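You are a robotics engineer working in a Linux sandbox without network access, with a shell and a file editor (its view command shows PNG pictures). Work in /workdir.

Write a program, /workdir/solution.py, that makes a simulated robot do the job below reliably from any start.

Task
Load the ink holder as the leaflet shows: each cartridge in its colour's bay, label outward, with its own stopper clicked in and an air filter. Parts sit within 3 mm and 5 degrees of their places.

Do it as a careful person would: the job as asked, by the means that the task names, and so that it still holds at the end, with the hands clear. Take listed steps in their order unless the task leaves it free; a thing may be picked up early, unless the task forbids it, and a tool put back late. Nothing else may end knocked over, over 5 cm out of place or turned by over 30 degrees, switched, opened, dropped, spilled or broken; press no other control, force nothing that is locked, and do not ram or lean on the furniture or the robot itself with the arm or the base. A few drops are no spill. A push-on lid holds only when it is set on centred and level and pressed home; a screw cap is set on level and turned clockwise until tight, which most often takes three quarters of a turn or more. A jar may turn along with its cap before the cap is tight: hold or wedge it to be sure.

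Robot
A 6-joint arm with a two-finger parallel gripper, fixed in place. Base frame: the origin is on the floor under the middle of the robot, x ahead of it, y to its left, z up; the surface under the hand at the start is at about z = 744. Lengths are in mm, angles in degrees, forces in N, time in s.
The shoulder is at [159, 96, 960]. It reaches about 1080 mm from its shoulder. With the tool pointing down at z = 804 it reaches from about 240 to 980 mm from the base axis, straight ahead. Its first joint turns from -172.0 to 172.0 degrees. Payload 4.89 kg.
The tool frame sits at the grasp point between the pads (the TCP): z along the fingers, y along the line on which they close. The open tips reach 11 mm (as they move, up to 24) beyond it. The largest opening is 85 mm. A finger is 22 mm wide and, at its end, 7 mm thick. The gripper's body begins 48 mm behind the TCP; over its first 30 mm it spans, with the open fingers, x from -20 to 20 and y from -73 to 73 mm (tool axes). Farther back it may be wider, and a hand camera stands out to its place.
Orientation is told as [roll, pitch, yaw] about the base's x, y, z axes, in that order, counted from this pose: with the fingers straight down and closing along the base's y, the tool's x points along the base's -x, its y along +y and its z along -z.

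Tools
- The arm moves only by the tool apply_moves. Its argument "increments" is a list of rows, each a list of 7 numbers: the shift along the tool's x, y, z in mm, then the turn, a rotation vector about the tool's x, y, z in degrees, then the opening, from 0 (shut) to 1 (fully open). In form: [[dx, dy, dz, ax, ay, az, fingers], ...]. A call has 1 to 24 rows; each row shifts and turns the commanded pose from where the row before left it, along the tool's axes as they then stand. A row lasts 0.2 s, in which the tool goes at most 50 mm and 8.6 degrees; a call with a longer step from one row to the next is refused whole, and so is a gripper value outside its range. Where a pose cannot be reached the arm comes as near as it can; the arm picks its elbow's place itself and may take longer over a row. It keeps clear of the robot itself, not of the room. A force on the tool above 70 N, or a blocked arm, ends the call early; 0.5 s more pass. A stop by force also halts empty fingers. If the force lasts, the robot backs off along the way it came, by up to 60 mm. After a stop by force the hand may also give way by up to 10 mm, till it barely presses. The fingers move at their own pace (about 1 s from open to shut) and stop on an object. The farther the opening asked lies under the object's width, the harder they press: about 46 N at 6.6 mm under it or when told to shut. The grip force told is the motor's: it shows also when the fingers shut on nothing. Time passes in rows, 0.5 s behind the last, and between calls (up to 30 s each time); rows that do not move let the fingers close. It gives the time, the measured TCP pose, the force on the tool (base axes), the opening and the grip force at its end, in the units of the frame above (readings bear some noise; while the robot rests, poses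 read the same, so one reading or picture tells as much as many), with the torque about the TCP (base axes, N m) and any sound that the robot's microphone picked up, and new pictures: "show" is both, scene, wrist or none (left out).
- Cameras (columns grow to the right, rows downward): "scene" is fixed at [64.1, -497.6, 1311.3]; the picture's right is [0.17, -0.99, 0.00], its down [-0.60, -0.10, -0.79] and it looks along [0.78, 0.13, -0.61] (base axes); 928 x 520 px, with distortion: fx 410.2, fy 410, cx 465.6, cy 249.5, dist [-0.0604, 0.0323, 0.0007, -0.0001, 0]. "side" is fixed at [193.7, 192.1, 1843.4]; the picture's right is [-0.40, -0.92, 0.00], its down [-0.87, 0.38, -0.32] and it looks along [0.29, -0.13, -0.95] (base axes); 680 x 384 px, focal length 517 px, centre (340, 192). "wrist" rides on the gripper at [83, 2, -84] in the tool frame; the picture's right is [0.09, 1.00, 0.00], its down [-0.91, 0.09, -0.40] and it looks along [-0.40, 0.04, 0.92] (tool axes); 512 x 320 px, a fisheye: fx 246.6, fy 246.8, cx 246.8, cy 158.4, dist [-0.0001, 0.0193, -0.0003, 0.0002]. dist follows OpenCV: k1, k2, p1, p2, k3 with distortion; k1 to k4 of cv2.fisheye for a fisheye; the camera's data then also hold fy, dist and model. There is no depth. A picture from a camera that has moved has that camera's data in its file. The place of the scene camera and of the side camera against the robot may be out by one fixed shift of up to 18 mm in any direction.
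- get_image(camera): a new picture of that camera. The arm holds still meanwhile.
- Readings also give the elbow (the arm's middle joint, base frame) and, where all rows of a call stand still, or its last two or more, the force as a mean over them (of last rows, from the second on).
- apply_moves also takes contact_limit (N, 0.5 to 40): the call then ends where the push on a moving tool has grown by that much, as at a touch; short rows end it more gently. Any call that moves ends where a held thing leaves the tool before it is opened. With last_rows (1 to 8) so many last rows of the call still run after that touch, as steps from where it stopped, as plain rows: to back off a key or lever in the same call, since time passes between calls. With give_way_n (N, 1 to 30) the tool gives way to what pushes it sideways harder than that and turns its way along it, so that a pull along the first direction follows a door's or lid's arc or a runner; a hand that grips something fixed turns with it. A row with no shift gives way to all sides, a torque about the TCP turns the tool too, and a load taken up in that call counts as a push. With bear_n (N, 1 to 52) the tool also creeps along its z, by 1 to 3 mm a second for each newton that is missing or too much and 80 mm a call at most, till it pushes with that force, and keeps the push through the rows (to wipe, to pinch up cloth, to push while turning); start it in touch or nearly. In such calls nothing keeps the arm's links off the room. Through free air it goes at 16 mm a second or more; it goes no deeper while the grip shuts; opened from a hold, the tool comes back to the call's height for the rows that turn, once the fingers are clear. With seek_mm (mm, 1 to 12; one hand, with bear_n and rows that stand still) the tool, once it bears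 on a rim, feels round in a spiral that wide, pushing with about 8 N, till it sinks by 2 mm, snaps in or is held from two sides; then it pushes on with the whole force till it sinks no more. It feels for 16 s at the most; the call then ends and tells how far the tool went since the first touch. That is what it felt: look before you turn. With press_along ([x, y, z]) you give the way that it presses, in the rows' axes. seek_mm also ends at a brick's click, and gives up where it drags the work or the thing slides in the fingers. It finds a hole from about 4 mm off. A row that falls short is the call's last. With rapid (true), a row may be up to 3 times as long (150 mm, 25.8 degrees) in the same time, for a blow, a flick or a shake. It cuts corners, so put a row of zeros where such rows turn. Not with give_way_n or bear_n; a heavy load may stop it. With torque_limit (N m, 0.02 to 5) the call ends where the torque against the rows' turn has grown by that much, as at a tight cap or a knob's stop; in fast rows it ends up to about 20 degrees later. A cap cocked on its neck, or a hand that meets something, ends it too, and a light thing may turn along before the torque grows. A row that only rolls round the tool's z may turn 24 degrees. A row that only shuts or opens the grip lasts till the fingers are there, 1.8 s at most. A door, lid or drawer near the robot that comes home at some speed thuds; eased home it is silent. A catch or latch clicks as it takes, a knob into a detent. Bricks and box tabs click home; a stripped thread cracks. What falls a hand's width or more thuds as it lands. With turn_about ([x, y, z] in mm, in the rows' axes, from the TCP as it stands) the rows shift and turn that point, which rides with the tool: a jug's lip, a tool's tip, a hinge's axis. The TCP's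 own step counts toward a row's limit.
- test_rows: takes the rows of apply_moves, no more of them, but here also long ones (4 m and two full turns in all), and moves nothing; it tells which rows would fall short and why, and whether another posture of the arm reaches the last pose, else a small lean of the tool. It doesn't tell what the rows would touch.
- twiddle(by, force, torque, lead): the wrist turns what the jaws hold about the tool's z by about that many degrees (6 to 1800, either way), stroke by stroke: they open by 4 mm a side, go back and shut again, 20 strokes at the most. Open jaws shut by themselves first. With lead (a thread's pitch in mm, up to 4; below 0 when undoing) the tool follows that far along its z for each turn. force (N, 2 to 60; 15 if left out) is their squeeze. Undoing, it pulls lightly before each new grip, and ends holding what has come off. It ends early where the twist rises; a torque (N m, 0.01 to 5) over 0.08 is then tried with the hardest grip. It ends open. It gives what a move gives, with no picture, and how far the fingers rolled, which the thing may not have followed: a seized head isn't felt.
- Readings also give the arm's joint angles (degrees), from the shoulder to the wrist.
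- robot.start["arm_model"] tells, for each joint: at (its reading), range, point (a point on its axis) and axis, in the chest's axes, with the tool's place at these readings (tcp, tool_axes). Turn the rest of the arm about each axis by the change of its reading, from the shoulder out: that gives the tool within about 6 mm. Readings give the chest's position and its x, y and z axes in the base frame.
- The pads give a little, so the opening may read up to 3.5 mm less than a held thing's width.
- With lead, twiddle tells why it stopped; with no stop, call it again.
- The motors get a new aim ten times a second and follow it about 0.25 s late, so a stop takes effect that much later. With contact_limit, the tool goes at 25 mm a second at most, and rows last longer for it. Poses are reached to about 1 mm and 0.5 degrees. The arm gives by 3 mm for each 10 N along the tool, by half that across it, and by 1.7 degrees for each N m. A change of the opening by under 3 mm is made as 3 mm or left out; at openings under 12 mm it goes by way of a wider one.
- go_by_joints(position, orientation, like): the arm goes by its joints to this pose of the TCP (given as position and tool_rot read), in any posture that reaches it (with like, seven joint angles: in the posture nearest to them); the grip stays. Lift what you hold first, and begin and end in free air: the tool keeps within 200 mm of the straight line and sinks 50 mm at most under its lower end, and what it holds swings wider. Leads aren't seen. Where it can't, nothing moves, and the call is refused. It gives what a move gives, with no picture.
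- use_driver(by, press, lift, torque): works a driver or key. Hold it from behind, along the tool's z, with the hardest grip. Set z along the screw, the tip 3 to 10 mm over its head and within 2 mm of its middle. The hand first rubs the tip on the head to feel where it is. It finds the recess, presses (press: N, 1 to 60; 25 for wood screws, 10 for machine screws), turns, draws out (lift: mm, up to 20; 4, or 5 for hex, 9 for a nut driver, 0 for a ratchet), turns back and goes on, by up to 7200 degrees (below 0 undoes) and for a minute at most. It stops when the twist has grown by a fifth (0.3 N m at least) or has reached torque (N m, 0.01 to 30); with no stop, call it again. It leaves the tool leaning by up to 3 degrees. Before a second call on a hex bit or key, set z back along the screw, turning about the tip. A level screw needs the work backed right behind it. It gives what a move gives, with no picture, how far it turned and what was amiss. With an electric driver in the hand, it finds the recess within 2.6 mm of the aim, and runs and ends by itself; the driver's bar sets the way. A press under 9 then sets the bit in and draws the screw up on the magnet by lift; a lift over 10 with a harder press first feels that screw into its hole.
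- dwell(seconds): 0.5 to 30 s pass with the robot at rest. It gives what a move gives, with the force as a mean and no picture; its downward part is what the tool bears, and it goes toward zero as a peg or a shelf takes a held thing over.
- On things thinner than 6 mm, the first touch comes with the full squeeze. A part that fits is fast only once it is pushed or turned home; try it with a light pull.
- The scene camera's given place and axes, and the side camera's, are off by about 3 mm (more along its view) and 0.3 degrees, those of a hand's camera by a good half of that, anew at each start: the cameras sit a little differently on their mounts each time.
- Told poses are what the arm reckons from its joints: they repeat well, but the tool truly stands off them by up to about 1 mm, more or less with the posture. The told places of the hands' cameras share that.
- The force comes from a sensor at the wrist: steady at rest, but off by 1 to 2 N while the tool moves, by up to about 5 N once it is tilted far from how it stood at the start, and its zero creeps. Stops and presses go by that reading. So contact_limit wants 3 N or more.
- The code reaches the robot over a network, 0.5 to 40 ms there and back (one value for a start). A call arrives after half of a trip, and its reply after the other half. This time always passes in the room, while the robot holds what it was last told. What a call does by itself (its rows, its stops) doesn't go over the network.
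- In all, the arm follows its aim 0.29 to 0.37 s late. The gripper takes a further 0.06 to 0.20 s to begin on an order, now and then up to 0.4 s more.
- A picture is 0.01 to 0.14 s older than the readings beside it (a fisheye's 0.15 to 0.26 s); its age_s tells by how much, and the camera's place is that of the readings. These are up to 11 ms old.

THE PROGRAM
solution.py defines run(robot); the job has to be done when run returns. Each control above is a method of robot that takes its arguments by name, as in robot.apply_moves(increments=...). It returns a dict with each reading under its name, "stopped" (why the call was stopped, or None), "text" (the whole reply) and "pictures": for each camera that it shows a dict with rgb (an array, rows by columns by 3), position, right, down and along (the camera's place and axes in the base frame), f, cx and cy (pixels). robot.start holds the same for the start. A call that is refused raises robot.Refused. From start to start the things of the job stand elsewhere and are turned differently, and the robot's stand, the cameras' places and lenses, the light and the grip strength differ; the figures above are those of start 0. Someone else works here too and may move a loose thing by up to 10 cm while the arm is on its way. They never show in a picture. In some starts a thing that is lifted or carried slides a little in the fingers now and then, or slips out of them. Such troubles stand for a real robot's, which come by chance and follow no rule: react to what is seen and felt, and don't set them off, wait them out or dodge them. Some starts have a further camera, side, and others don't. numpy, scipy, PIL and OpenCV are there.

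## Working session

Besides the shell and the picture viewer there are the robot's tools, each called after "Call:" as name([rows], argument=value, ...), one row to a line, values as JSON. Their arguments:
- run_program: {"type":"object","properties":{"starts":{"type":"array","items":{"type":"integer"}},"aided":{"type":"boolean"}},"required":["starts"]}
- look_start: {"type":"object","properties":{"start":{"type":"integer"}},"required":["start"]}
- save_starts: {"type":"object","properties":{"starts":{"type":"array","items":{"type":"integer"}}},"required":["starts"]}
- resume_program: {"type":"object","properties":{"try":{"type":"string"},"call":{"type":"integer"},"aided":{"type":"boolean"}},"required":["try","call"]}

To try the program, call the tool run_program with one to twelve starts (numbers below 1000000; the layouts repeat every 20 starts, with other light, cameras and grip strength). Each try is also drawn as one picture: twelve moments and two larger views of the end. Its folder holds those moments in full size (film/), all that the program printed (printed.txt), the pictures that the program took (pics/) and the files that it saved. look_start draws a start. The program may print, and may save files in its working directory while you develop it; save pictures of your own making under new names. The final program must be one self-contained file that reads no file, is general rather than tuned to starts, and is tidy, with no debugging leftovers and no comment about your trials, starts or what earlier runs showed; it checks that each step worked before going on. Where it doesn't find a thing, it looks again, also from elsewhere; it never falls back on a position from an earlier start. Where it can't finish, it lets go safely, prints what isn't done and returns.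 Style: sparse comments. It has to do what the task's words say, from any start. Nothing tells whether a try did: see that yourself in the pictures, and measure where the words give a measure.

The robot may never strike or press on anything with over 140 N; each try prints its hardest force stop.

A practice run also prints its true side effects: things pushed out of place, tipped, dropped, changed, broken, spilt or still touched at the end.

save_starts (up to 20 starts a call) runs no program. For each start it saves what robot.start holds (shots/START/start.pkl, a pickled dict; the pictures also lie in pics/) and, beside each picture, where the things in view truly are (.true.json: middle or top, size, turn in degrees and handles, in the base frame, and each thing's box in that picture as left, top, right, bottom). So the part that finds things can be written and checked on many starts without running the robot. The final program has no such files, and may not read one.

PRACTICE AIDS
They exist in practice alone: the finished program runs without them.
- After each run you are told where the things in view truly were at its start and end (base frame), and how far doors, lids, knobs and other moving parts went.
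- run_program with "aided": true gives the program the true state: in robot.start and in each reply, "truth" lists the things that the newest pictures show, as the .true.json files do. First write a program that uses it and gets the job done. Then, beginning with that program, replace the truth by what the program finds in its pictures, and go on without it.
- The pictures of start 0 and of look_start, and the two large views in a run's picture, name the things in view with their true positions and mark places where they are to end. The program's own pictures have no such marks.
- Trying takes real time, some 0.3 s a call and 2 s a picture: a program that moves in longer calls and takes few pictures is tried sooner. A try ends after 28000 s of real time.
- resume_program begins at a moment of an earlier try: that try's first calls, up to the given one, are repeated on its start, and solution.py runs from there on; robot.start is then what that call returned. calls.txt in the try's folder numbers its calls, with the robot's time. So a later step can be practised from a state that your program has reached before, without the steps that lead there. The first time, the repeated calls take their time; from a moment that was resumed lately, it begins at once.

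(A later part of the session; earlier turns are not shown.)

```bash
cd /workdir; cat src/m_job.py src/h_plan.py
```

```text
def place_of(kind, colour, cartridge=None):
    top = cartridge.pose if cartridge else Pose([BAY_X, BAY_Y[COLOURS.index(colour)], SEATED_Z])
    return top.p if kind == "cartridge" else top([PORT_X[kind], 0, SHAPES[kind].half])


class Job:
    def __init__(self, robot):
        self.arm = Arm(robot)
        self.room = Room(self.arm)
        self.planner = Planner(self.room)
        self.hand = Hand(self.arm, self.room)
        self.scout = Scout(self.hand)
        self.fitted = {kind: {} for kind in STEPS}
        self.tried_places = []

    def lacking(self, kind):
        return [colour for colour in COLOURS if colour not in self.fitted[kind]]

    def work(self):
        self.scout.find_holder()
        self.take_stock()
        self.attempt(self.clear_bays)
        if any(self.scout.count(kind) < len(COLOURS) for kind in STEPS):
            self.take_stock()
        for kind in (*STEPS, "filter"):
            self.fit_all(kind)
            if self.lacking("cartridge"):
                return

    def take_stock(self):
        """Finds the loose things and fetches out the small parts that a loaded holder would hem in."""
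        self.attempt(self.scout.search)
        for part in [thing for thing in self.room.things if thing.kind != "cartridge"]:
            for failures in range(3):
                if part in self.room.things and self.failures(part) == failures:
                    self.attempt(self.fetch_out, part)

    def attempt(self, step, *arguments):
        try:
            step(*arguments)
            return True
        except Setback as setback:
            print(f"Setback: {setback}.")
            self.free_hand()
            return False

    def free_hand(self):
        """Sets down what is still held, on a free spot or else right below."""
        for way in (self.set_aside, self.set_aside, self.hand.put_down_here):
            if self.hand.held:
                with contextlib.suppress(Setback):
                    way()

    def set_aside(self):
        tool = self.planner.setting(self.hand.held, self.hand.grasp)
        if tool is None:
            raise Setback("there is no room to set it down")
        self.hand.put_down(tool)

    def clear_bays(self):
        for y in self.scout.odd_bays():
            self.attempt(self.clear_bay, y)

    def clear_bay(self, y):
        while (overhang := self.hand.fish(y)) is not None:
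            tool, deep = self.arm.tool, 8 - overhang
            stray = Thing("filter", along_axis(tool([0, 0, tip_reach(self.arm.width) - deep]), tool.R[:, 0]))
            self.hand.held, self.hand.grasp = stray, Grasp(stray, tool.R, stray.pose.p, 0, deep, False)
            self.set_aside()
            self.scout.inspect(stray)

    def hemmed_in(self, part):
        """Whether the hand cannot take a part straight to its port once the steps before it are done."""
        earlier = [Thing(kind, Pose(place_of(kind, colour)))
                   for kind in STEPS[:STEPS.index(part.kind)] for colour in COLOURS]
        self.room.things += earlier
        grasp = self.planner.grasp_to_insert(part, place_of(part.kind, part.colour or COLOURS[2]))
        del self.room.things[-len(earlier):]
        return grasp is None

    def fetch_out(self, part):
        if self.hemmed_in(part) and self.scout.inspect(part) and self.hemmed_in(part):
            self.shift(part)

    def next_thing(self, kind):
        """The loose thing whose turn it is; cartridges go in the leaflet's order."""
        wanted = {"cartridge": self.lacking(kind)[:1], "filter": [None], "stopper": self.lacking(kind)}[kind]
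        loose = [thing for thing in self.room.things
                 if thing.kind == kind and not thing.done and thing.colour in wanted and thing.tries < 4]
        return min(loose, default=None, key=lambda thing: (
            thing.tries // 3, wanted.index(thing.colour), length(thing.pose.p - self.arm.tool.p)))

    def fit_all(self, kind):
        searches = 0
        while self.lacking(kind):
            thing, lacking = self.next_thing(kind), len(self.lacking(kind))
            if thing and (searches or self.scout.count(kind) >= len(COLOURS)):
                self.attempt(self.advance, thing)
                searches *= len(self.lacking(kind)) == lacking
            elif searches < 5:
                searches += 1
                self.attempt(self.scout.search)
            else:
                return

    def advance(self, thing):
        """Puts a thing in its place, or else where it can be gripped better."""
        kind = thing.kind
        thing.tries += 1
        there = self.scout.inspect(thing)
        colour = self.lacking(kind)[0] if kind == "filter" else thing.colour
        if not there or thing.kind != kind or colour is None:
            return
        goal = place_of(kind, colour, self.fitted["cartridge"].get(colour))
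        if not thing.sits_at(goal):
            grasp = self.planner.grasp_to_insert(thing, goal) if self.failures(thing) < 3 else None
            if grasp is None:
                return self.shift(thing)
            self.take(thing, grasp)
            (self.seat if kind == "cartridge" else self.plug)(thing, goal)
        if kind != "cartridge":
            self.press_home(thing, goal)
        thing.done, self.fitted[kind][colour] = True, thing
        log('DONE', kind, colour) #DBG

    def failures(self, thing):
        """How often the hand has tried in vain to move a thing from where it lies."""
        return sum(length(place - thing.middle) < 8 for place in self.tried_places)

    def take(self, thing, grasp):
        self.tried_places.append(thing.middle)
        try:
            self.hand.take(thing, grasp)
        except Setback:
            self.planner.failed.append(grasp.tool)
            raise
        self.tried_places = [place for place in self.tried_places if length(place - thing.middle) >= 8]

    def shift(self, thing):
        """Moves a thing to where there is more room; where gripping keeps failing, dragging takes turns with it."""
        failures = self.failures(thing)
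        grasp = self.planner.grasp_to_shift(thing, failures > 1)
        dragging = self.planner.dragging(thing) if grasp is None or (failures > 4 and failures % 2) else None
        if dragging:
            tool, way = dragging
            self.tried_places.append(thing.middle)
            self.hand.drag(tool, way)
            thing.pose = thing.pose.shifted(way)
        elif grasp:
            self.take(thing, grasp)
            self.set_aside()
        else:
            raise Setback(f"there is no room to grip a {thing.kind}")

    def bring(self, thing, goal, depth):
        """Carries the held thing to just above its opening. Gives the tool's pose with the thing in place."""
        def insertion():
            tool = self.planner.insertion(thing, self.hand.grasp, goal)
            if tool is None:
                raise Setback("it lies badly in the fingers")
            return tool
        self.hand.go_over(insertion().shifted((depth + 6) * UP))
        self.scout.check_grip()
        tool = insertion()
        self.hand.lower(tool.shifted((depth + 4) * UP), 0)
        return tool

    def seat(self, cartridge, goal):
        depth = HOLDER[2] - BAY_FLOOR
        tool = self.bring(cartridge, goal, depth)
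        self.hand.feel_in(tool, depth)
        left = self.hand.lower(self.arm.aim.at_height(tool.p[2] - 3), limit=10) - 3
        log('  seat left %.1f' % left, self.arm.force) #DBG
        if left > 11:
            self.set_aside()
            self.clear_bay(goal[1])
            raise Setback("the cartridge did not reach its bay's floor")
        self.hand.let_go(6)
        cartridge.pose = Pose(goal)
        if not self.scout.inspect(cartridge, 1) or not cartridge.sits_at(goal):
            raise Setback("the cartridge does not sit right")

    def plug(self, part, goal):
        arm, hand, shape = self.arm, self.hand, SHAPES[part.kind]
        tool = self.bring(part, goal, shape.stem)
        entry = min(hand.grasp.overhang(part, tool.R), shape.stem)
        arm.heard.clear()
        bottom = tool.shifted((shape.stem - entry) * UP)
        hand.feel_in(bottom, entry)
        hand.lower(arm.aim.at_height(bottom.p[2] - 3), 15, limit=12 if part.kind == "filter" else 4)
        log('  plug left %.1f' % (arm.tool.p[2] - bottom.p[2]), arm.force, swing_and_yaw(tool.R)[1]) #DBG
        hand.let_go(7)
        part.pose = Pose(goal)

    def press_home(self, part, goal):
        arm, hand = self.arm, self.hand
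        top = Pose(goal + (SHAPES[part.kind].top + tip_reach(0)) * UP, tool_axes(0))
        hand.go_over(top)
        arm.jaws(0)
        left = hand.lower(top.shifted(-2 * UP), 10) - 2
        if part.kind == "stopper":
            pressed = left < 4 and hand.push(60, 4, lambda: any("snap" in line for line in arm.heard))
        else:
            pressed = left < 11 and hand.push(40, max(left, 0) + 4)
        height = arm.tool.p[2] - top.p[2]
        log('  press touch %.1f end %.1f' % (left, height), arm.force, arm.heard) #DBG
        arm.move(arm.aim.shifted(40 * UP), step=15)
        if not (pressed and -3.5 < height < 2):
            raise Setback(f"the {part.kind} did not go home")

    def withdraw(self):
        self.free_hand()
        with contextlib.suppress(Setback):
            self.arm.move(self.arm.aim.shifted(60 * UP))
        if self.scout.surveys:
            self.hand.go_over(self.room.within_reach(Pose([-40, 0, 320], tool_axes(0))))
            self.hand.set_jaws(FULL_OPENING)


def run(robot):
    job = Job(robot)
    for step in (job.work, job.withdraw):
        try:
            step()
        except (Setback, robot.Refused) as trouble:
            print(f"Gave up: {trouble}.")
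    dbg_end(job) #DBG
    undone = [f"{kind} for {', '.join(job.lacking(kind))}" for kind in STEPS if job.lacking(kind)]
    print(f"Not done: {'; '.join(undone)}." if undone else "The holder is loaded.")


@functools.lru_cache(maxsize=None)
def solid(kind):
    """Corners (low, high) of boxes round a kind of thing, and points on its surface."""
    if kind == "cartridge":
        block = -CARTRIDGE / [2, 2, 1], CARTRIDGE * [0.5, 0.5, 0]
        return [block], Box(*block).surface(7)
    pieces = SHAPES[kind].pieces
    blocks = [([-radius, -radius, start], [radius, radius, end]) for (start, radius), *_, (end, _) in pieces]
    rings = np.concatenate([np.linspace(a, b, 4) for piece in pieces for a, b in zip(piece, piece[1:])])
    return blocks, np.concatenate([circle(z * UP, radius, 24)[:, 0] for z, radius in rings])


class Thing:
    """A cartridge, stopper or filter; its z axis points up once it is in its place."""

    def __init__(self, kind, pose, tone=None):
        self.kind, self.pose, self.tone = kind, pose, tone
        self.colour, self.done, self.tries = None, False, 0
        self.sill = 0.0  # The height of what the fingertips have met beside it, such as ink tubes.

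    @property
    def points(self):
        return solid(self.kind)[1]

    @property
    def tilt(self):
        return angle_between(self.pose.R[:, 2], UP)

    @property
    def middle(self):
        return self.pose(self.points.mean(0)) if self.kind == "cartridge" else self.pose.p

    def sits_at(self, place):
        turned = abs(heading(self.pose.R[:, 0])) if self.kind == "cartridge" else 0
        return length(self.pose.p - place) < 2.5 and max(self.tilt, turned) < 4

    def boxes(self):
        return [Box(low, high, self.pose) for low, high in solid(self.kind)[0]]


def along_axis(middle, axis):
    return Pose(middle, turn("yz", [angle_between(axis, UP), heading(axis)]))


class Grasp:
    """The pads closed on a point of a thing, which lies across and deep on them by so much."""

    def __init__(self, thing, R, point, across, deep, square):
        self.square = square
        on_pads = (thing.pose(thing.points) - point) @ R + [across, 0, -deep]
        inset = np.minimum(11 - abs(on_pads[:, 0]), -on_pads[:, 2])
        y = on_pads[inset > min(-1.5, inset.max() - 0.1), 1]
        self.width = round(2 * np.ptp(y)) / 2
        self.tool = Pose(point - R @ [across, -(y.min() + y.max()) / 2, tip_reach(self.width) - deep], R)
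        self.in_hand = self.tool.inverse() @ thing.pose
        self.opening = None
        self.meets_knuckles = np.any((abs(on_pads[:, 0]) < 23) & (on_pads[:, 2] < -49))
        if thing.kind == "cartridge":
            self.hold = 4 - 0.01 * self.width - 0.03 * abs(deep - 30)
        elif square:
            line = self.in_hand(np.outer(np.linspace(-1, 1, 7) * SHAPES[thing.kind].half, UP))
            self.hold = np.clip(np.minimum(11 - abs(line[:, 0]), tip_reach(self.width) - line[:, 2]), 0, 4.5).mean()
        else:
            self.hold = min(4, *(inset[abs(on_pads[:, 1] - side) < 0.7].max() for side in (y.min(), y.max())))

    def lean_for(self, tilt=0.0):
        """The lean of the hand at which the thing's axis has this tilt."""
        x, _, z = self.in_hand.R[:, 2]
        return wrap(180 - heading([z, -x]) + tilt)

    def overhang(self, thing, R):
        """How far the thing hangs below the fingers when the tool has these axes."""
        corners = lattice([-11, 11], [0], [tip_reach(self.width)])
        return (corners @ R[2]).min() - (self.in_hand(thing.points) @ R[2]).min()

    def tool_for(self, origin, R):
        return Pose(origin - R @ self.in_hand.p, R)


def deepest(point, R, across, floor):
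    """How deep a point may lie on the pads before their corners meet the floor."""
    return (point[2] - floor - 0.2 - across * R[2, 0] - 11 * abs(R[2, 0])) / -R[2, 2]


def square_grasps(thing, floor):
    """Grasps that close square to the thing's axis, so that its pose in the hand is known."""
    axis, upright = thing.pose.R[:, 2], abs(thing.pose.R[2, 2]) > 0.97
    if thing.kind == "cartridge":
        closings = [way for way in thing.pose.R.T[:2] if abs(way[2]) < 0.72]
        upper_end = 0 if axis[2] > 0 else CARTRIDGE[2]
        points = thing.pose(np.outer([upper_end] if upright else [20, 35, 50, 70], -UP))
        leans, places = np.arange(-45, 46, 15), lattice([0], [30, 18] if upright else [10, 0])
    elif upright:
        closings, points = circle(0, 1, 24)[:12, 0], [thing.pose.p]
        leans, places = np.arange(-40, 41, 20), lattice([-6, -3, 0, 3, 6], [2, 3.7])
    else:
        closings, points = [unit(np.cross(axis, UP))], [thing.pose.p]
        leans = [0, *np.outer([1, -1], [6, 12, 18, 21, 25, 30, 36, 42, 48, 55]).ravel()]
        places = lattice(np.arange(-6, 7), [1, 2.5, 4, 8])
    for way, sign, lean in itertools.product(closings, (1, -1), leans):
        down = unit(way * way[2] - UP)
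        R = np.stack([np.cross(sign * way, down), sign * way, down], 1) @ turn("y", -lean)
        for point in points:
            for across, deep in {(across, min(deep, deepest(point, R, across, floor))) for across, deep in places}:
                grasp = Grasp(thing, R, point, across, deep, True)
                if not grasp.meets_knuckles:
                    yield grasp


def rough_grasps(thing, floor):
    """Grasps from any side, good enough to fetch a small part out of a tight place."""
    points = thing.pose(thing.points)
    middle = (points.min(0) + points.max(0)) / 2
    for yaw, lean in lattice(np.arange(-180, 180, 7.5), [0, 9, 18, 27, 36]):
        R = tool_axes(yaw, lean)
        for across in (-7.5, -6, -4.5, -3, 0, 3, 4.5, 6, 7.5):
            for deep in (deepest(middle, R, across, floor), middle[2] - points[:, 2].max() + 6):
                yield Grasp(thing, R, middle, across, deep, False)


class Planner:
    """Chooses grasps, and the poses at which a held thing goes into its place or onto the bench."""

    def __init__(self, room):
        self.room, self.failed = room, []

    def best(self, thing, rated, usable):
        """The grasp that is best by its rating and the room it has, among the usable ones."""
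        boxes, chosen, record, reached = self.room.boxes(thing), None, -np.inf, {}
        for rating, grasp in best_first(rated):
            if rating + 1.8 <= record + 0.05:
                break
            key = grasp.tool.R.tobytes()
            if key not in reached:
                reached[key] = self.room.reaches(grasp.tool, boxes)
            rating -= 0.8 * sum(grasp.tool.is_near(tool, 8, 10) for tool in self.failed)
            options = []
            for gap in (4, 8, 14) if reached[key] else ():
                spare = self.spare(grasp, gap, boxes)
                if spare < 0.7:
                    break
                options.append((rating + 0.1 * min(gap, 10) + 0.2 * spare, grasp.width + gap))
            if options and max(options)[0] > record and usable(grasp):
                chosen, (record, grasp.opening) = grasp, max(options)
        return chosen

    def spare(self, grasp, gap, boxes):
        """The room round the hand with its fingers opened by a gap; its bulky parts are given more."""
        hand = grasp.tool(self.room.hand(min(grasp.width + gap, FULL_OPENING)))
        bulky = length(hand - grasp.tool.p) > 50
        spare = clearance(hand[~bulky], boxes, 4) if hand[:, 2].min() > -1 else 0
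        return spare if spare <= 0 else min(spare, clearance(hand[bulky], boxes, 8) - 4, hand[bulky, 2].min() - 4)

    @staticmethod
    def rating(grasp):
        swing, yaw = swing_and_yaw(grasp.tool.R)
        return grasp.hold - (length(swing) / 55) ** 2 - 0.002 * abs(yaw) - 0.02 * abs(grasp.in_hand.p[0])

    def floor(self, thing):
        underside = max(thing.pose(thing.points)[:, 2].min(), 0)
        return max(min(floor_under(thing.middle, self.room.boxes(thing)), underside + 1), thing.sill)

    def grasp_to_insert(self, thing, goal):
        rated = []
        for grasp in square_grasps(thing, self.floor(thing)):
            lean = grasp.lean_for()
            entry = grasp.overhang(thing, tool_axes(0, lean))
            if thing.kind == "cartridge":
                if thing.tilt < 0.1 and abs(lean) < 20:
                    rated.append((self.rating(grasp), grasp))
            elif abs(lean) < 73 and entry > 0.55 * SHAPES[thing.kind].stem and grasp.hold > 2:
                fully = min(entry / SHAPES[thing.kind].stem, 1.05)
                rated.append((self.rating(grasp) + 2 * fully + (fully > 1.04 and grasp.hold > 2.5), grasp))
        return self.best(thing, rated, lambda grasp: self.insertion(thing, grasp, goal))

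    def grasp_to_shift(self, thing, anyhow=False):
        """A grasp that takes a thing to a free spot; unless anyhow, one that lays it down handily is preferred."""
        rated, floor = [], self.floor(thing)
        for grasp in square_grasps(thing, floor):
            rests = self.rests(thing, grasp) if grasp.hold > 1.2 else []
            rated += [(self.rating(grasp) - (0 if anyhow else cost), grasp) for cost, _ in rests[:1]]

        def usable(grasp):
            return self.setting(thing, grasp)
        chosen = self.best(thing, rated, usable)
        if chosen or thing.kind == "cartridge":
            return chosen
        askew = [(abs(grasp.in_hand.R[1, 2]), grasp) for grasp in rough_grasps(thing, floor) if grasp.hold > 0.7]
        rated = [(self.rating(grasp) - 4 * sine * np.sqrt(abs(1 - sine ** 2)), grasp) for sine, grasp in askew]
        return self.best(thing, rated, usable)

    def insertion(self, thing, grasp, goal):
        """The tool's pose with the thing in its place, or None if the hand has no room there."""
        lean, boxes = grasp.lean_for(), self.room.boxes(thing)
        if thing.kind == "cartridge":
            yaws = [-heading(tool_axes(0, lean) @ grasp.in_hand.R[:, 0])]
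        else:
            yaws = np.array([0, -35, 35, -20, 20, -50, 50, -90, 90, -135, 135, 180]) + 180 * (lean < -30)
        for yaw in yaws:
            tool = grasp.tool_for(goal, tool_axes(yaw, lean))
            hand = tool(self.room.hand(grasp.width + 6))
            fingers = hand[length(hand - tool.p) < 50]
            lift = UP * max(0, SEATED_Z + 2.5 - fingers[:, 2].min()) * (thing.kind != "cartridge")
            if clearance(hand + lift, boxes) > (0.3 if thing.kind == "cartridge" else 2) and all(
                    self.room.reaches(Pose(tool.p + lift, turn("z", spare) @ tool.R), boxes) for spare in (-4, 4)):
                return tool
        return None

    @staticmethod
    def rests(thing, grasp):
        """Leans of the hand at which the thing can be let go on the bench, each with a cost, the best first."""
        if not grasp.square:
            return [(0, heading([-grasp.tool.R[2, 2], -grasp.tool.R[2, 0]]))]
        tilts = {"cartridge": {0: 0, 90: 3},
                 "stopper": {90: 0, 105: 0.3, 118: 0.8},
                 "filter": {90: 0, 75: 0.3, 100: 0.5}}
        options = []
        for (tilt, cost), sign in itertools.product([*tilts[thing.kind].items(), (thing.tilt, 6)], (1, -1)):
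            lean = grasp.lean_for(sign * tilt)
            drop = max(0, 1 - grasp.overhang(thing, tool_axes(0, lean))) if abs(lean) < 56 else np.inf
            if drop < 4:
                options.append((cost + 0.3 * drop + (lean / 55) ** 2, lean))
        return sorted(options)

    def free_spots(self, thing):
        spots, boxes = lattice([-145, -110], np.arange(-425, 401, 25), [10]), self.room.boxes(thing)
        room = np.min([box.distance(spots) - 0.3 * min(box.top, 100) for box in boxes], 0)
        behind_tall = hidden(np.r_[thing.middle[:2], 80], spots + 70 * UP, boxes)
        worth = np.minimum(room, 55) - 0.08 * length(spots - thing.middle) - 15 * (spots[:, 0] > -120)
        return spots[np.argsort(15 * behind_tall - worth)[:14]]

    def setting(self, thing, grasp):
        """The tool's pose with the thing set down on a free spot, so that it cannot roll off the bench's front."""
        boxes = self.room.boxes(thing)
        for _, lean in self.rests(thing, grasp)[:2]:
            axes = tool_axes(0, lean) @ grasp.in_hand.R
            standing = abs(axes[2, 2]) > 0.9
            ahead = axes[:, 0] if standing else -axes[:, 2]
            bearings = [0, 25, -25, 50, -50, 90, -90]
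            if thing.kind == "cartridge":
                bearings = [0, 180, 90, -90] if standing else [90, -90, 45, -45, 0, 135, -135]
            for bearing, spot in itertools.product(bearings, self.free_spots(thing)):
                R = tool_axes(bearing - heading(ahead), lean)
                points = grasp.in_hand(thing.points) @ R.T
                height = max(0, 1 - grasp.overhang(thing, R)) - points[:, 2].min()
                tool = Pose(spot - points.mean(0), R).at_height(height)
                hand = tool(self.room.hand(grasp.width + 12))
                clear = hand[:, 2].min() > 0.5 and clearance(np.r_[hand, points + tool.p], boxes) > 6
                laid = Thing(thing.kind, tool @ grasp.in_hand)
                if clear and self.room.reaches(tool, boxes) and (standing or self.can_raise(laid, boxes)):
                    return tool
        return None

    def can_raise(self, thing, boxes):
        """Whether a lying thing can be gripped in a way that stands it up."""
        if thing.kind != "cartridge":
            return self.room.reaches(Pose(thing.pose.p + 15 * UP, tool_axes(heading(-thing.pose.R[:, 2]), 25)), boxes)
        grasps = (grasp for grasp in square_grasps(thing, 0) if abs(grasp.lean_for()) < 56)
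        return any(self.spare(grasp, 14, boxes) > 3 and self.room.reaches(grasp.tool, boxes) for grasp in grasps)

    def dragging(self, thing):
        """The shut hand's pose on top of a thing, and the way along which it draws the thing clear; or None."""
        boxes, points = self.room.boxes(thing), thing.pose(thing.points)
        walls = [box for box in boxes if box.top > points[:, 2].min() + 6]
        top = np.r_[thing.middle[:2], floor_under(thing.middle + 100 * UP, thing.boxes())]
        ways = [way for way in circle(0, 60, 16)[:, 0] if (points + way)[:, 0].min() > BENCH[0][0] + 30]
        ways.sort(key=lambda way: -sum(clearance(points + way * share, walls, 80) / share for share in (0.3, 1)))
        for way, (lean, yaw) in itertools.product(ways[:3], lattice([0, 15, 30], np.arange(0, 360, 30))):
            R = tool_axes(yaw, lean)
            tool = Pose(top - R @ [11 * np.sign(lean), 0, tip_reach(0)], R)
            if all(clearance(pose(self.room.hand(0)), boxes) > 4 and self.room.reaches(pose, boxes)
                   for pose in (tool, tool.shifted(way / 2), tool.shifted(way))):
                return tool, way
        return None
```

```bash
cd /workdir && cat src/g_room.py src/j_hand.py
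```

```text
def spot_outline(views, edges, z, low, high, yaws, boxes=()):
    """The place, with its middle between two corners, where a level outline best meets the pictures' edges."""
    size = int(length(edges[:, 0]).max() / 2) + 2
    xs, ys = (np.arange(low[k] - 2 * size, high[k] + 2 * size, 2.0) for k in (0, 1))
    layers, known = [], []
    for view in views:
        image, shown = plan_view(view, tones(view.rgb), Pose(z * UP), xs, ys)
        layers.append(np.minimum(length(np.concatenate(np.gradient(image, axis=(0, 1)), -1)), 0.06))
        known.append(shown & overlooked(view, xs, ys, z, boxes))
    strength = np.float32(consensus(layers, known, 0.4))
    matches = []
    for yaw in yaws:
        pattern = np.zeros((2 * size + 1,) * 2, np.float32)
        i, j = (np.round(edges[:, 0] @ turn("z", yaw).T / 2).astype(int) + size).T[:2]
        pattern[i, j] = 1
        pattern = cv2.GaussianBlur(pattern, (0, 0), 1) - cv2.GaussianBlur(pattern, (0, 0), 4) / 2
        score = cv2.matchTemplate(strength, pattern, cv2.TM_CCORR)
        i, j = np.unravel_index(score.argmax(), score.shape)
        matches.append((score[i, j], Pose([xs[i + size], ys[j + size], z], turn("z", yaw))))
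    return max(matches, key=first)[1]


BOARD = np.array([194.0, 144.0, 21.5])
WALL_Y = 590.0


class Box:
    def __init__(self, low, high, frame=Pose()):
        self.frame = frame @ Pose(np.add(low, high) / 2)
        self.half = np.abs(np.subtract(high, low)) / 2
        self.top = self.frame.p[2] + np.abs(self.frame.R[2]) @ self.half

    def distance(self, points):
        beyond = np.abs(self.frame.local(points)) - self.half
        return length(np.maximum(beyond, 0)) + np.minimum(beyond.max(-1), 0)

    def entry(self, starts, ends):
        """The share of each line that lies before the box; 1 where it misses."""
        start = self.frame.local(starts)
        way = self.frame.local(ends) - start + 1e-9
        middle, half = -start / way, self.half / np.abs(way)
        enters, leaves = np.maximum((middle - half).max(-1), 0), np.minimum((middle + half).min(-1), 1)
        return np.where(enters < leaves, enters, 1.0)

    def surface(self, spacing):
        points = lattice(*(np.linspace(-h, h, int(2 * h / spacing) + 2) for h in self.half))
        return self.frame(points[np.any(np.abs(points) > self.half - 1e-6, 1)])


def fixtures():
    """The holder, the printer, the ink tubes where they rise to it and the wall at the bench's end."""
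    x, y, z = HOLDER / [2, 2, 1]
    sides = np.r_[y, (BAY_Y[:, None] + [BAY[1] / 2, -BAY[1] / 2]).ravel(), -y].reshape(-1, 2)
    return [Box([-x, a, 0], [x, b, z]) for a, b in sides] + [
        Box([-x, -y, 0], [BAY_X - BAY[0] / 2, y, z]), Box([BAY_X + BAY[0] / 2, -y, 0], [x, y, z]),
        Box([-x, -y, 0], [x, y, BAY_FLOOR]), Box([-7, -y - 24, 0], [19, y + 24, 5]),
        Box([194, -425, 0], [450, -45, 147]), Box([180, -352, 0], [194, -119, 30]),
        Box([0, -12, -4], [50, 12, 0], Pose([146, -109, 5.5], turn("y", -11.5))),
        Box([-900, WALL_Y - 10, 0], [900, 900, 900])]


def find_furnishings(views):
    """Boxes round the wooden board and the leaning leaflet."""
    edges = outline(rectangle([0, 0, 0], BOARD), 4)
    board = spot_outline(views, edges, BOARD[2], (-150, -450), (120, -180), np.arange(-90, 90, 2))
    near = sorted(views, key=lambda view: length(view.pose.p - board.p))[:5]
    board, share = fit_edges(near, board, edges, 0, (4, 2, 2), LEVEL)
    foot = outline([[0, -200, 0], [0, 200, 0]], 4, closed=False)
    leaflet = spot_outline(views, foot, 4, (100, 120), (300, 350), np.arange(-25, 25))
    log('board', board.p, heading(board.R[:, 0]), share, 'leaflet', leaflet.p) #DBG
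    found = [Box([0, -220, 0], [20, 220, 310], leaflet @ Pose(R=turn("y", 22)))]
    if share > 0.4:
        found.append(Box(-BOARD / [2, 2, 1], BOARD * [0.5, 0.5, 0], board))
    return found


def hand_points(opening, camera):
    parts = [Box(low, high).surface(4 if k % 6 < 2 else 10) for k, (low, high) in enumerate(finger_boxes(opening))]
    parts += [Box(low, high).surface(14) for low, high in (
        ([-20, -45, -100], [20, 45, -48]), ([-36, -36, -290], [36, 36, -90]),
        ([-55, -20, -118], [-32, 20, -78]), (camera + [-22, -20, -35], camera + [28, 20, 8]))]
    return np.concatenate(parts)


def clearance(points, boxes, enough=15.0):
    middle = points.mean(0)
    radius = length(points - middle).max()
    return min([box.distance(points).min() for box in boxes if box.distance(middle) < radius + enough] + [enough])


def floor_under(points, boxes):
    return points[..., 2] * (1 - np.min([box.entry(points, points * [1, 1, 0]) for box in boxes], 0))


class Room:
    """Knows what stands where, and finds poses and ways for the arm that keep clear of it."""
    XS, YS = np.arange(-600, 500, 5.0), np.arange(-900, 900, 5.0)
    BALL = unit([v for v in lattice(*[[-1, 0, 1]] * 3) if v.any()])

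    def __init__(self, arm):
        self.arm, self.fixed, self.things = arm, fixtures(), []

    def boxes(self, without=None):
        return self.fixed + [box for thing in self.things if thing is not without for box in thing.boxes()]

    @functools.lru_cache(maxsize=None)
    def hand(self, opening):
        return hand_points(opening, self.arm.mount.p)

    def links(self, tool):
        """Points round the wrist and the forearm's end, or None where the arm cannot take the pose."""
        joints = self.arm.kinematics.solve(tool)
        if joints is None:
            return None
        _, _, elbow, forearm, wrist, _ = self.arm.kinematics.forward(joints)[1]
        middles = np.array([0.3 * elbow + 0.7 * forearm, forearm, wrist, tool([0, 0, -242])])
        return (middles[:, None] + 60 * self.BALL).reshape(-1, 3)

    def reaches(self, tool, boxes):
        """Whether the arm can take this pose and rise from it."""
        if any(tool.is_near(pose.at_height(tool.p[2]), 12, 8) for pose in self.arm.unreached):
            return False
        links, risen = self.links(tool), tool.shifted(np.clip(145 - tool.p[2], 30, 105) * UP)
        return (links is not None and links[:, 2].min() > 30 and clearance(links, boxes) > 5
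                and self.arm.kinematics.solve(risen) is not None)

    def within_reach(self, tool):
        inward = unit((self.arm.kinematics.points[0] - tool.p) * [1, 1, 0])
        nearer = (tool.shifted(by * inward) for by in range(0, 400, 10))
        return next((pose for pose in nearer if self.arm.kinematics.solve(pose) is not None), None)

    def ceiling(self, boxes):
        """For each place, the height from which on it is safe to pass."""
        heights = np.full((len(self.XS), len(self.YS)), 32.0)
        for box in (box for box in boxes if box.top < 500):
            reach = np.abs(box.frame.R) @ box.half
            i, j = (np.flatnonzero(abs(axis - box.frame.p[k]) <= reach[k]) for k, axis in enumerate((self.XS, self.YS)))
            tops = floor_under(lattice(self.XS[i], self.YS[j], [500]), [box]).reshape(len(i), len(j))
            heights[np.ix_(i, j)] = np.maximum(heights[np.ix_(i, j)], tops)
        return np.where(self.YS < WALL_Y - 5, ndimage.maximum_filter(heights, 7) + 12, 500)

    def shortfall(self, points, ceiling):
        i, j = (np.clip((points[..., k] - axis[0]) / 5 + 0.5, 0, len(axis) - 1).astype(int)
                for k, axis in enumerate((self.XS, self.YS)))
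        return (ceiling[i, j] - points[..., 2]).max(-1)

    def ways(self, start, end, body, ceiling, low):
        """Lists of poses that keep a body of tool points over the ceiling, each with a cost; the straight one first."""
        turns = np.array([pose.R for pose in [start, *self.arm.between(start, end, 15, by_joints=True)]])
        bodies = body[np.unique(np.round(body / [8, 8, 2]), axis=0, return_index=True)[1]] @ turns.swapaxes(1, 2)
        detours = np.r_[np.zeros((1, 2)), circle(0, 90, 8)[:, 0, :2]]
        for out, back in itertools.product(detours, detours):
            corners = np.array([start.p[:2], start.p[:2] + out, end.p[:2] + back, end.p[:2]])
            run = np.r_[0, np.cumsum(length(np.diff(corners, axis=0)) + 1e-6)]
            shares = np.linspace(0, 1, max(len(turns), int(run[-1] / 15) + 2))
            places = np.stack([*(np.interp(shares * run[-1], run, column) for column in corners.T), 0 * shares], 1)
            stage = np.round(shares * (len(turns) - 1)).astype(int)
            lowest = 0 if low else np.interp(shares, [0, 1], [start.p[2], end.p[2]])
            places[:, 2] = heights = np.maximum(self.shortfall(bodies[stage] + places[:, None], ceiling), lowest)
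            cost = heights.max() + run[-1] * (0.15 + 0.01 * low * (heights.mean() - heights.min()))
            yield cost, [Pose(*pose) for pose in zip(places, turns[stage])]

    def hoisted(self, poses):
        """The poses, each raised till the arm can take it, or None where that does not help."""
        raised = []
        for pose in poses:
            higher = (pose.at_height(z) for z in np.arange(pose.p[2], min(pose.p[2] + 200, 450), 12))
            raised.append(next((one for one in higher if self.arm.kinematics.solve(one) is not None), None))
            if raised[-1] is None:
                return None
        return raised

    def route(self, start, end, body, boxes, low):
        """Poses that take a body of tool points from over the start to over the end, if need be round tall things."""
        ceiling = self.ceiling(boxes)
        poses = None if low else self.hoisted(next(self.ways(start, end, body, ceiling, low))[1])
        if poses is None:
            ways = [way for _, way in sorted(self.ways(start, end, body, ceiling, low), key=first)]
            poses = next(filter(None, map(self.hoisted, ways)), ways[0])
            if poses is ways[0]: log('NO WAY', start.p, end.p) #DBG
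        heights = np.array([pose.p[2] for pose in poses])
        for k, pose in enumerate(poses):
            links = self.links(pose) if pose.R[2, 2] > -0.9 else None
            heights[k] += 0 if links is None else np.clip(self.shortfall(links, ceiling), 0, 150)
        heights[0], heights[-1] = max(heights[0], start.p[2]), max(heights[-1], end.p[2])
        apart = np.abs(np.arange(len(poses))[:, None] - np.arange(len(poses)))
        heights = (heights - 18 * np.maximum(apart - 1, 0)).max(1)
        return [pose.at_height(z) for pose, z in zip(poses, heights)]

    def vantage(self, place, without, earlier):
        """A pose from which the camera sees a place from near by, and otherwise than in the earlier views."""
        near = [box for box in self.boxes(without) if box.distance(place) < 150]
        ring = np.array([point for point in circle(place, 8, 8)[:, 0] if clearance(point[None], near) > 0] + [place])
        options = []
        for side, slant, farther in lattice(np.arange(-150, 181, 30), [30, 18, 6], [0, 40, 90, 150]):
            way = turn("yz", [-slant, side]) @ UP
            eye = place + way * (165 + farther)
            alike = sum(max(0, 42 - angle_between(way, view.pose.p - place)) ** 2 / 8 for view in earlier)
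            options.append((farther - slant + 0.1 * abs(side) + alike + 300 * hidden(eye, ring, near).mean(), eye))
        return self.viewpoint(place, [eye for _, eye in sorted(options, key=first)])

    def viewpoint(self, place, eyes):
        """A pose with the camera turned to a place, at the first of these points where the hand has room."""
        boxes = self.boxes()
        for eye, (yaw, lean) in itertools.product(eyes, lattice([0, 45, -45, 90, -90, 135, -135], [0, -20, 20])):
            R = tool_axes(yaw, lean)
            tool = Pose(eye - R @ self.arm.mount.p, R)
            x, y, _ = unit((tool @ self.arm.mount).local(place))
            if abs(x) < 0.52 and -0.33 < y < 0.08:
                hand = tool(self.hand(FULL_OPENING))
                if hand[:, 2].min() > 44 and clearance(hand, boxes) > 12 and self.reaches(tool, boxes):
                    return tool
        return None


class Hand:
    """Travels, grips, feels and presses."""

    def __init__(self, arm, room):
        self.arm, self.room = arm, room
        self.held = self.grasp = None
        self.losses = []

    def check(self, moved):
        reason = self.arm.reply["stopped"]
        if self.held and (self.arm.width if moved else self.arm.jaws(0)) < 2.5:
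            self.held = None
            self.losses.append(self.arm.tool)
            raise Setback("it slipped out of the fingers")
        if not moved:
            raise Setback(f"the arm {reason}")

    def go_over(self, target):
        arm = self.arm
        body = self.room.hand(round(arm.width))
        if self.held:
            body = np.r_[body, self.grasp.in_hand(self.held.points)]
        route = self.room.route(arm.aim, target, body, self.room.boxes(), low=bool(self.held))
        way, step = (route, 22 if self.held.kind == "cartridge" else 12) if self.held else (route[::2], 48)
        self.check(arm.move(route[0], *way, route[-1], step=step))

    def look_from(self, tool):
        self.set_jaws(FULL_OPENING)
        self.go_over(tool)
        if length(self.arm.aim.p - tool.p) > 3:
            self.check(self.arm.move(tool, step=25))
        return self.arm.look()

    def set_jaws(self, opening):
        """Rises till the empty fingers can move freely, and sets them."""
        arm = self.arm
        if opening != arm.asked:
            swept = np.concatenate([self.room.hand(round(width)) for width in np.linspace(arm.width, opening, 3)])
            clear = self.room.route(arm.aim, arm.aim, swept, self.room.boxes(), low=False)[0]
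            if clear.p[2] > arm.aim.p[2] + 3:
                arm.move(clear)
            arm.jaws(opening)

    def lower(self, target, gently=8.0, limit=4.0):
        """Goes down to the target or to the first touch, the last stretch slowly. Gives the height left."""
        arm, near = self.arm, target.shifted(gently * UP)
        if arm.aim.p[2] < near.p[2] + 2 or arm.move(near, step=4.5, contact_limit=limit + 1):
            arm.move(target, step=1.5, contact_limit=limit)
        self.check(True)
        return arm.tool.p[2] - target.p[2]

    def close(self):
        """Shuts the fingers in steps, so that they cannot wedge a thing hard against another. Gives their width."""
        arm, opening = self.arm, self.arm.asked
        while arm.asked > 0:
            arm.jaws(0 if arm.width > arm.asked + 3 or arm.asked < 14 else arm.asked - 10)
            if length(arm.force) > 30:
                arm.jaws(opening)
                raise Setback("the fingers jammed")
        return arm.width

    def drag(self, tool, way):
        arm = self.arm
        self.set_jaws(0)
        self.go_over(tool)
        left = self.lower(tool.shifted(-5 * UP), 12)
        if 1 < left < 12:
            arm.move(arm.aim.shifted(way), step=4, bear_n=5, press_along=arm.downward())
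        log('drag', way, 'left %.1f' % left, arm.tool.p - tool.p, arm.force) #DBG
        arm.move(arm.aim.shifted(30 * UP), step=10)

    def take(self, thing, grasp):
        arm, closing = self.arm, grasp.tool.R[:, 1]
        before = grasp.tool.shifted(25 * unit(UP - closing * closing[2]))
        self.set_jaws(grasp.opening)
        self.go_over(before)
        if abs(closing[2]) > 0.05:
            self.lower(before, 0)
        beyond = 2.5 * (grasp.overhang(thing, grasp.tool.R) < 0.5)
        left = self.lower(grasp.tool.shifted(-beyond * UP), 0 if thing.kind == "cartridge" else 10) - beyond
        if left > 3.5:
            log('met', left, arm.tool.p, swing_and_yaw(arm.tool.R), arm.force, arm.reply['stopped']) #DBG
            tips = arm.tool(self.room.hand(grasp.opening))[:, 2].min()
            thing.sill = tips + 1 if tips < 6 else thing.sill
            raise Setback("the fingers met something")
        in_hand = arm.tool.shifted(-UP * (left if beyond and left < 1.2 else 0)).inverse() @ thing.pose
        width = self.close()
        log('take', thing.kind, thing.colour, 'sq', grasp.square, 'lean', round(grasp.lean_for()), 'hold %.1f' % grasp.hold, grasp.in_hand.p, '->', in_hand.p, 'left %.1f' % left, 'open', grasp.opening, 'w', width, arm.reply['grip_force']) #DBG
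        if width < 2.5 or (grasp.square and not -2.0 < width - grasp.width < 1.5):
            arm.jaws(grasp.opening)
            raise Setback("the fingers did not close on it as planned")
        grasp.in_hand = Pose(in_hand.p * [1, 0, 1] + grasp.in_hand.p * [0, 1, 0], grasp.in_hand.R)
        self.held, self.grasp = thing, grasp
        self.room.things.remove(thing)

    def let_go(self, gap):
        thing, self.held = self.held, None
        thing.pose = self.arm.tool @ self.grasp.in_hand
        self.room.things.append(thing)
        self.arm.jaws(self.arm.width + gap)
        self.arm.move(self.arm.aim.shifted(30 * UP), step=10)

    def put_down(self, tool):
        self.go_over(tool)
        self.lower(tool.shifted(-0.5 * UP))
        log('put down', tool.p, 'left %.1f' % (self.arm.tool.p[2] - tool.p[2]), self.arm.width) #DBG
        thing = self.held
        self.let_go(12)
        thing.pose = thing.pose.shifted(-UP * thing.pose(thing.points)[:, 2].min())

    def put_down_here(self):
        try:
            self.arm.move(self.arm.aim.at_height(tip_reach(self.arm.width)), step=3, contact_limit=4)
        finally:
            self.let_go(8)

    def feel_in(self, bottom, depth):
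        """Lowers the held thing into an opening of this depth, feeling round for it if it lands on the rim."""
        arm = self.arm
        for reach in (3, 6, None):
            left = self.lower(Pose([*arm.aim.p[:2], bottom.p[2] + max(0, depth - 6)], bottom.R), 10) + max(0, depth - 6)
            log('  feel', reach, 'left %.1f of %.1f' % (left, depth), arm.tool.p - bottom.p, arm.force, arm.width) #DBG
            if left < depth - 2.5:
                return
            if reach:
                arm.send([arm.aim] * 2, bear_n=8, seek_mm=reach, press_along=arm.downward())
                log('  seek', arm.tool.p - bottom.p, arm.force) #DBG
        raise Setback("it did not find the opening")

    def push(self, force, farthest, until=lambda: False):
        """Presses down step by step. False if nothing resists with that force within so many millimetres."""
        arm, start, felt = self.arm, self.arm.tool.p[2], 0.0
        for _ in range(25):
            if until() or felt > force - 2:
                return True
            if start - arm.tool.p[2] > farthest:
                break
            arm.move(arm.aim.shifted(-np.clip(0.3 * (force - felt), 1, 6) * UP), step=2)
            felt = arm.rest()[2]
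            log('   push %.1f' % (start - arm.tool.p[2]), arm.force, arm.heard, level=2) #DBG
        return until()

    def roomiest(self, tools, opening):
        boxes = [box for box in self.room.boxes() if box.top > 60]
        return max(tools, key=lambda tool: clearance(tool(self.room.hand(opening)), boxes, 60))

    def fish(self, y):
        """Grips a stray part in a bay by feel. Gives how far it may hang below the fingers; None for an empty bay."""
        arm = self.arm
        middle = [BAY_X, y, BAY_FLOOR + tip_reach(20) + 1.5]
        floor = self.roomiest([Pose(middle, tool_axes(yaw)) for yaw in (90, -90)], 27)
        for stroke in range(16):
            self.set_jaws(20)
            self.go_over(floor)
            left = self.lower(floor.shifted(24 * UP), 10) + 24
            if not arm.reply["stopped"]:
                arm.jaws(27)
                floor = floor.shifted([np.sign(arm.force[0]) * 0.6 * (abs(arm.force[0]) > 2.5), 0, 0])
                left = self.lower(floor, 30)
            if left > 3:
                arm.move(arm.aim.shifted(-2 * UP))
                arm.rest()
                pressed = arm.moment[1]
                arm.move(arm.aim.shifted(3.5 * UP))
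                arm.rest()
                end = 1 if pressed < arm.moment[1] else -1
                log('  fish moments', pressed * 1000, arm.moment[1] * 1000) #DBG
            self.close()
            log('fish left %.1f' % left, arm.force, arm.width) #DBG
            arm.move(floor.shifted(38 * UP), step=8)
            if arm.width > 2.5 or (left <= 3 and not arm.reply["stopped"]):
                return max(left, 0) if arm.width > 2.5 else None
            if left > 3:
                self.rake(y, end, (0, 18)[stroke % 2])
        raise Setback("a stray part does not come out of its bay")

    def rake(self, y, end, slant):
        """Straddles the wall at one end of a bay and draws the inner finger towards the bay's middle."""
        arm, opening = self.arm, 50 - 8 * end
        corner = np.array([BAY_X + end * (BAY[0] / 2 - 0.7), y, BAY_FLOOR + 2 + 7 * np.sin(np.radians(slant))])
        turns = [turn("y", -end * slant) @ tool_axes(yaw) for yaw in (90, -90)]
        tools = [Pose(corner - R @ [0, -end * np.sign(R[0, 1]) * opening / 2, tip_reach(opening)], R) for R in turns]
        floor = self.roomiest(tools, opening)
        self.set_jaws(opening)
        self.go_over(floor.shifted([-3 * end, 0, 0]))
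        if self.lower(floor.shifted([-3 * end, 0, 26]), 0) < 2:
            arm.move(floor.shifted(26 * UP))
            left = self.lower(floor, 30)
            arm.move(arm.aim.shifted(-1.5 * (left > 2) * UP))
            arm.move(arm.aim.shifted([-9 * end, 0, 0]), step=1.5, contact_limit=15)
            log('  rake', end, slant, 'left %.1f' % left, arm.tool.p - floor.p, arm.force) #DBG
        arm.move(arm.aim.at_height(floor.p[2] + 45), step=8)
```

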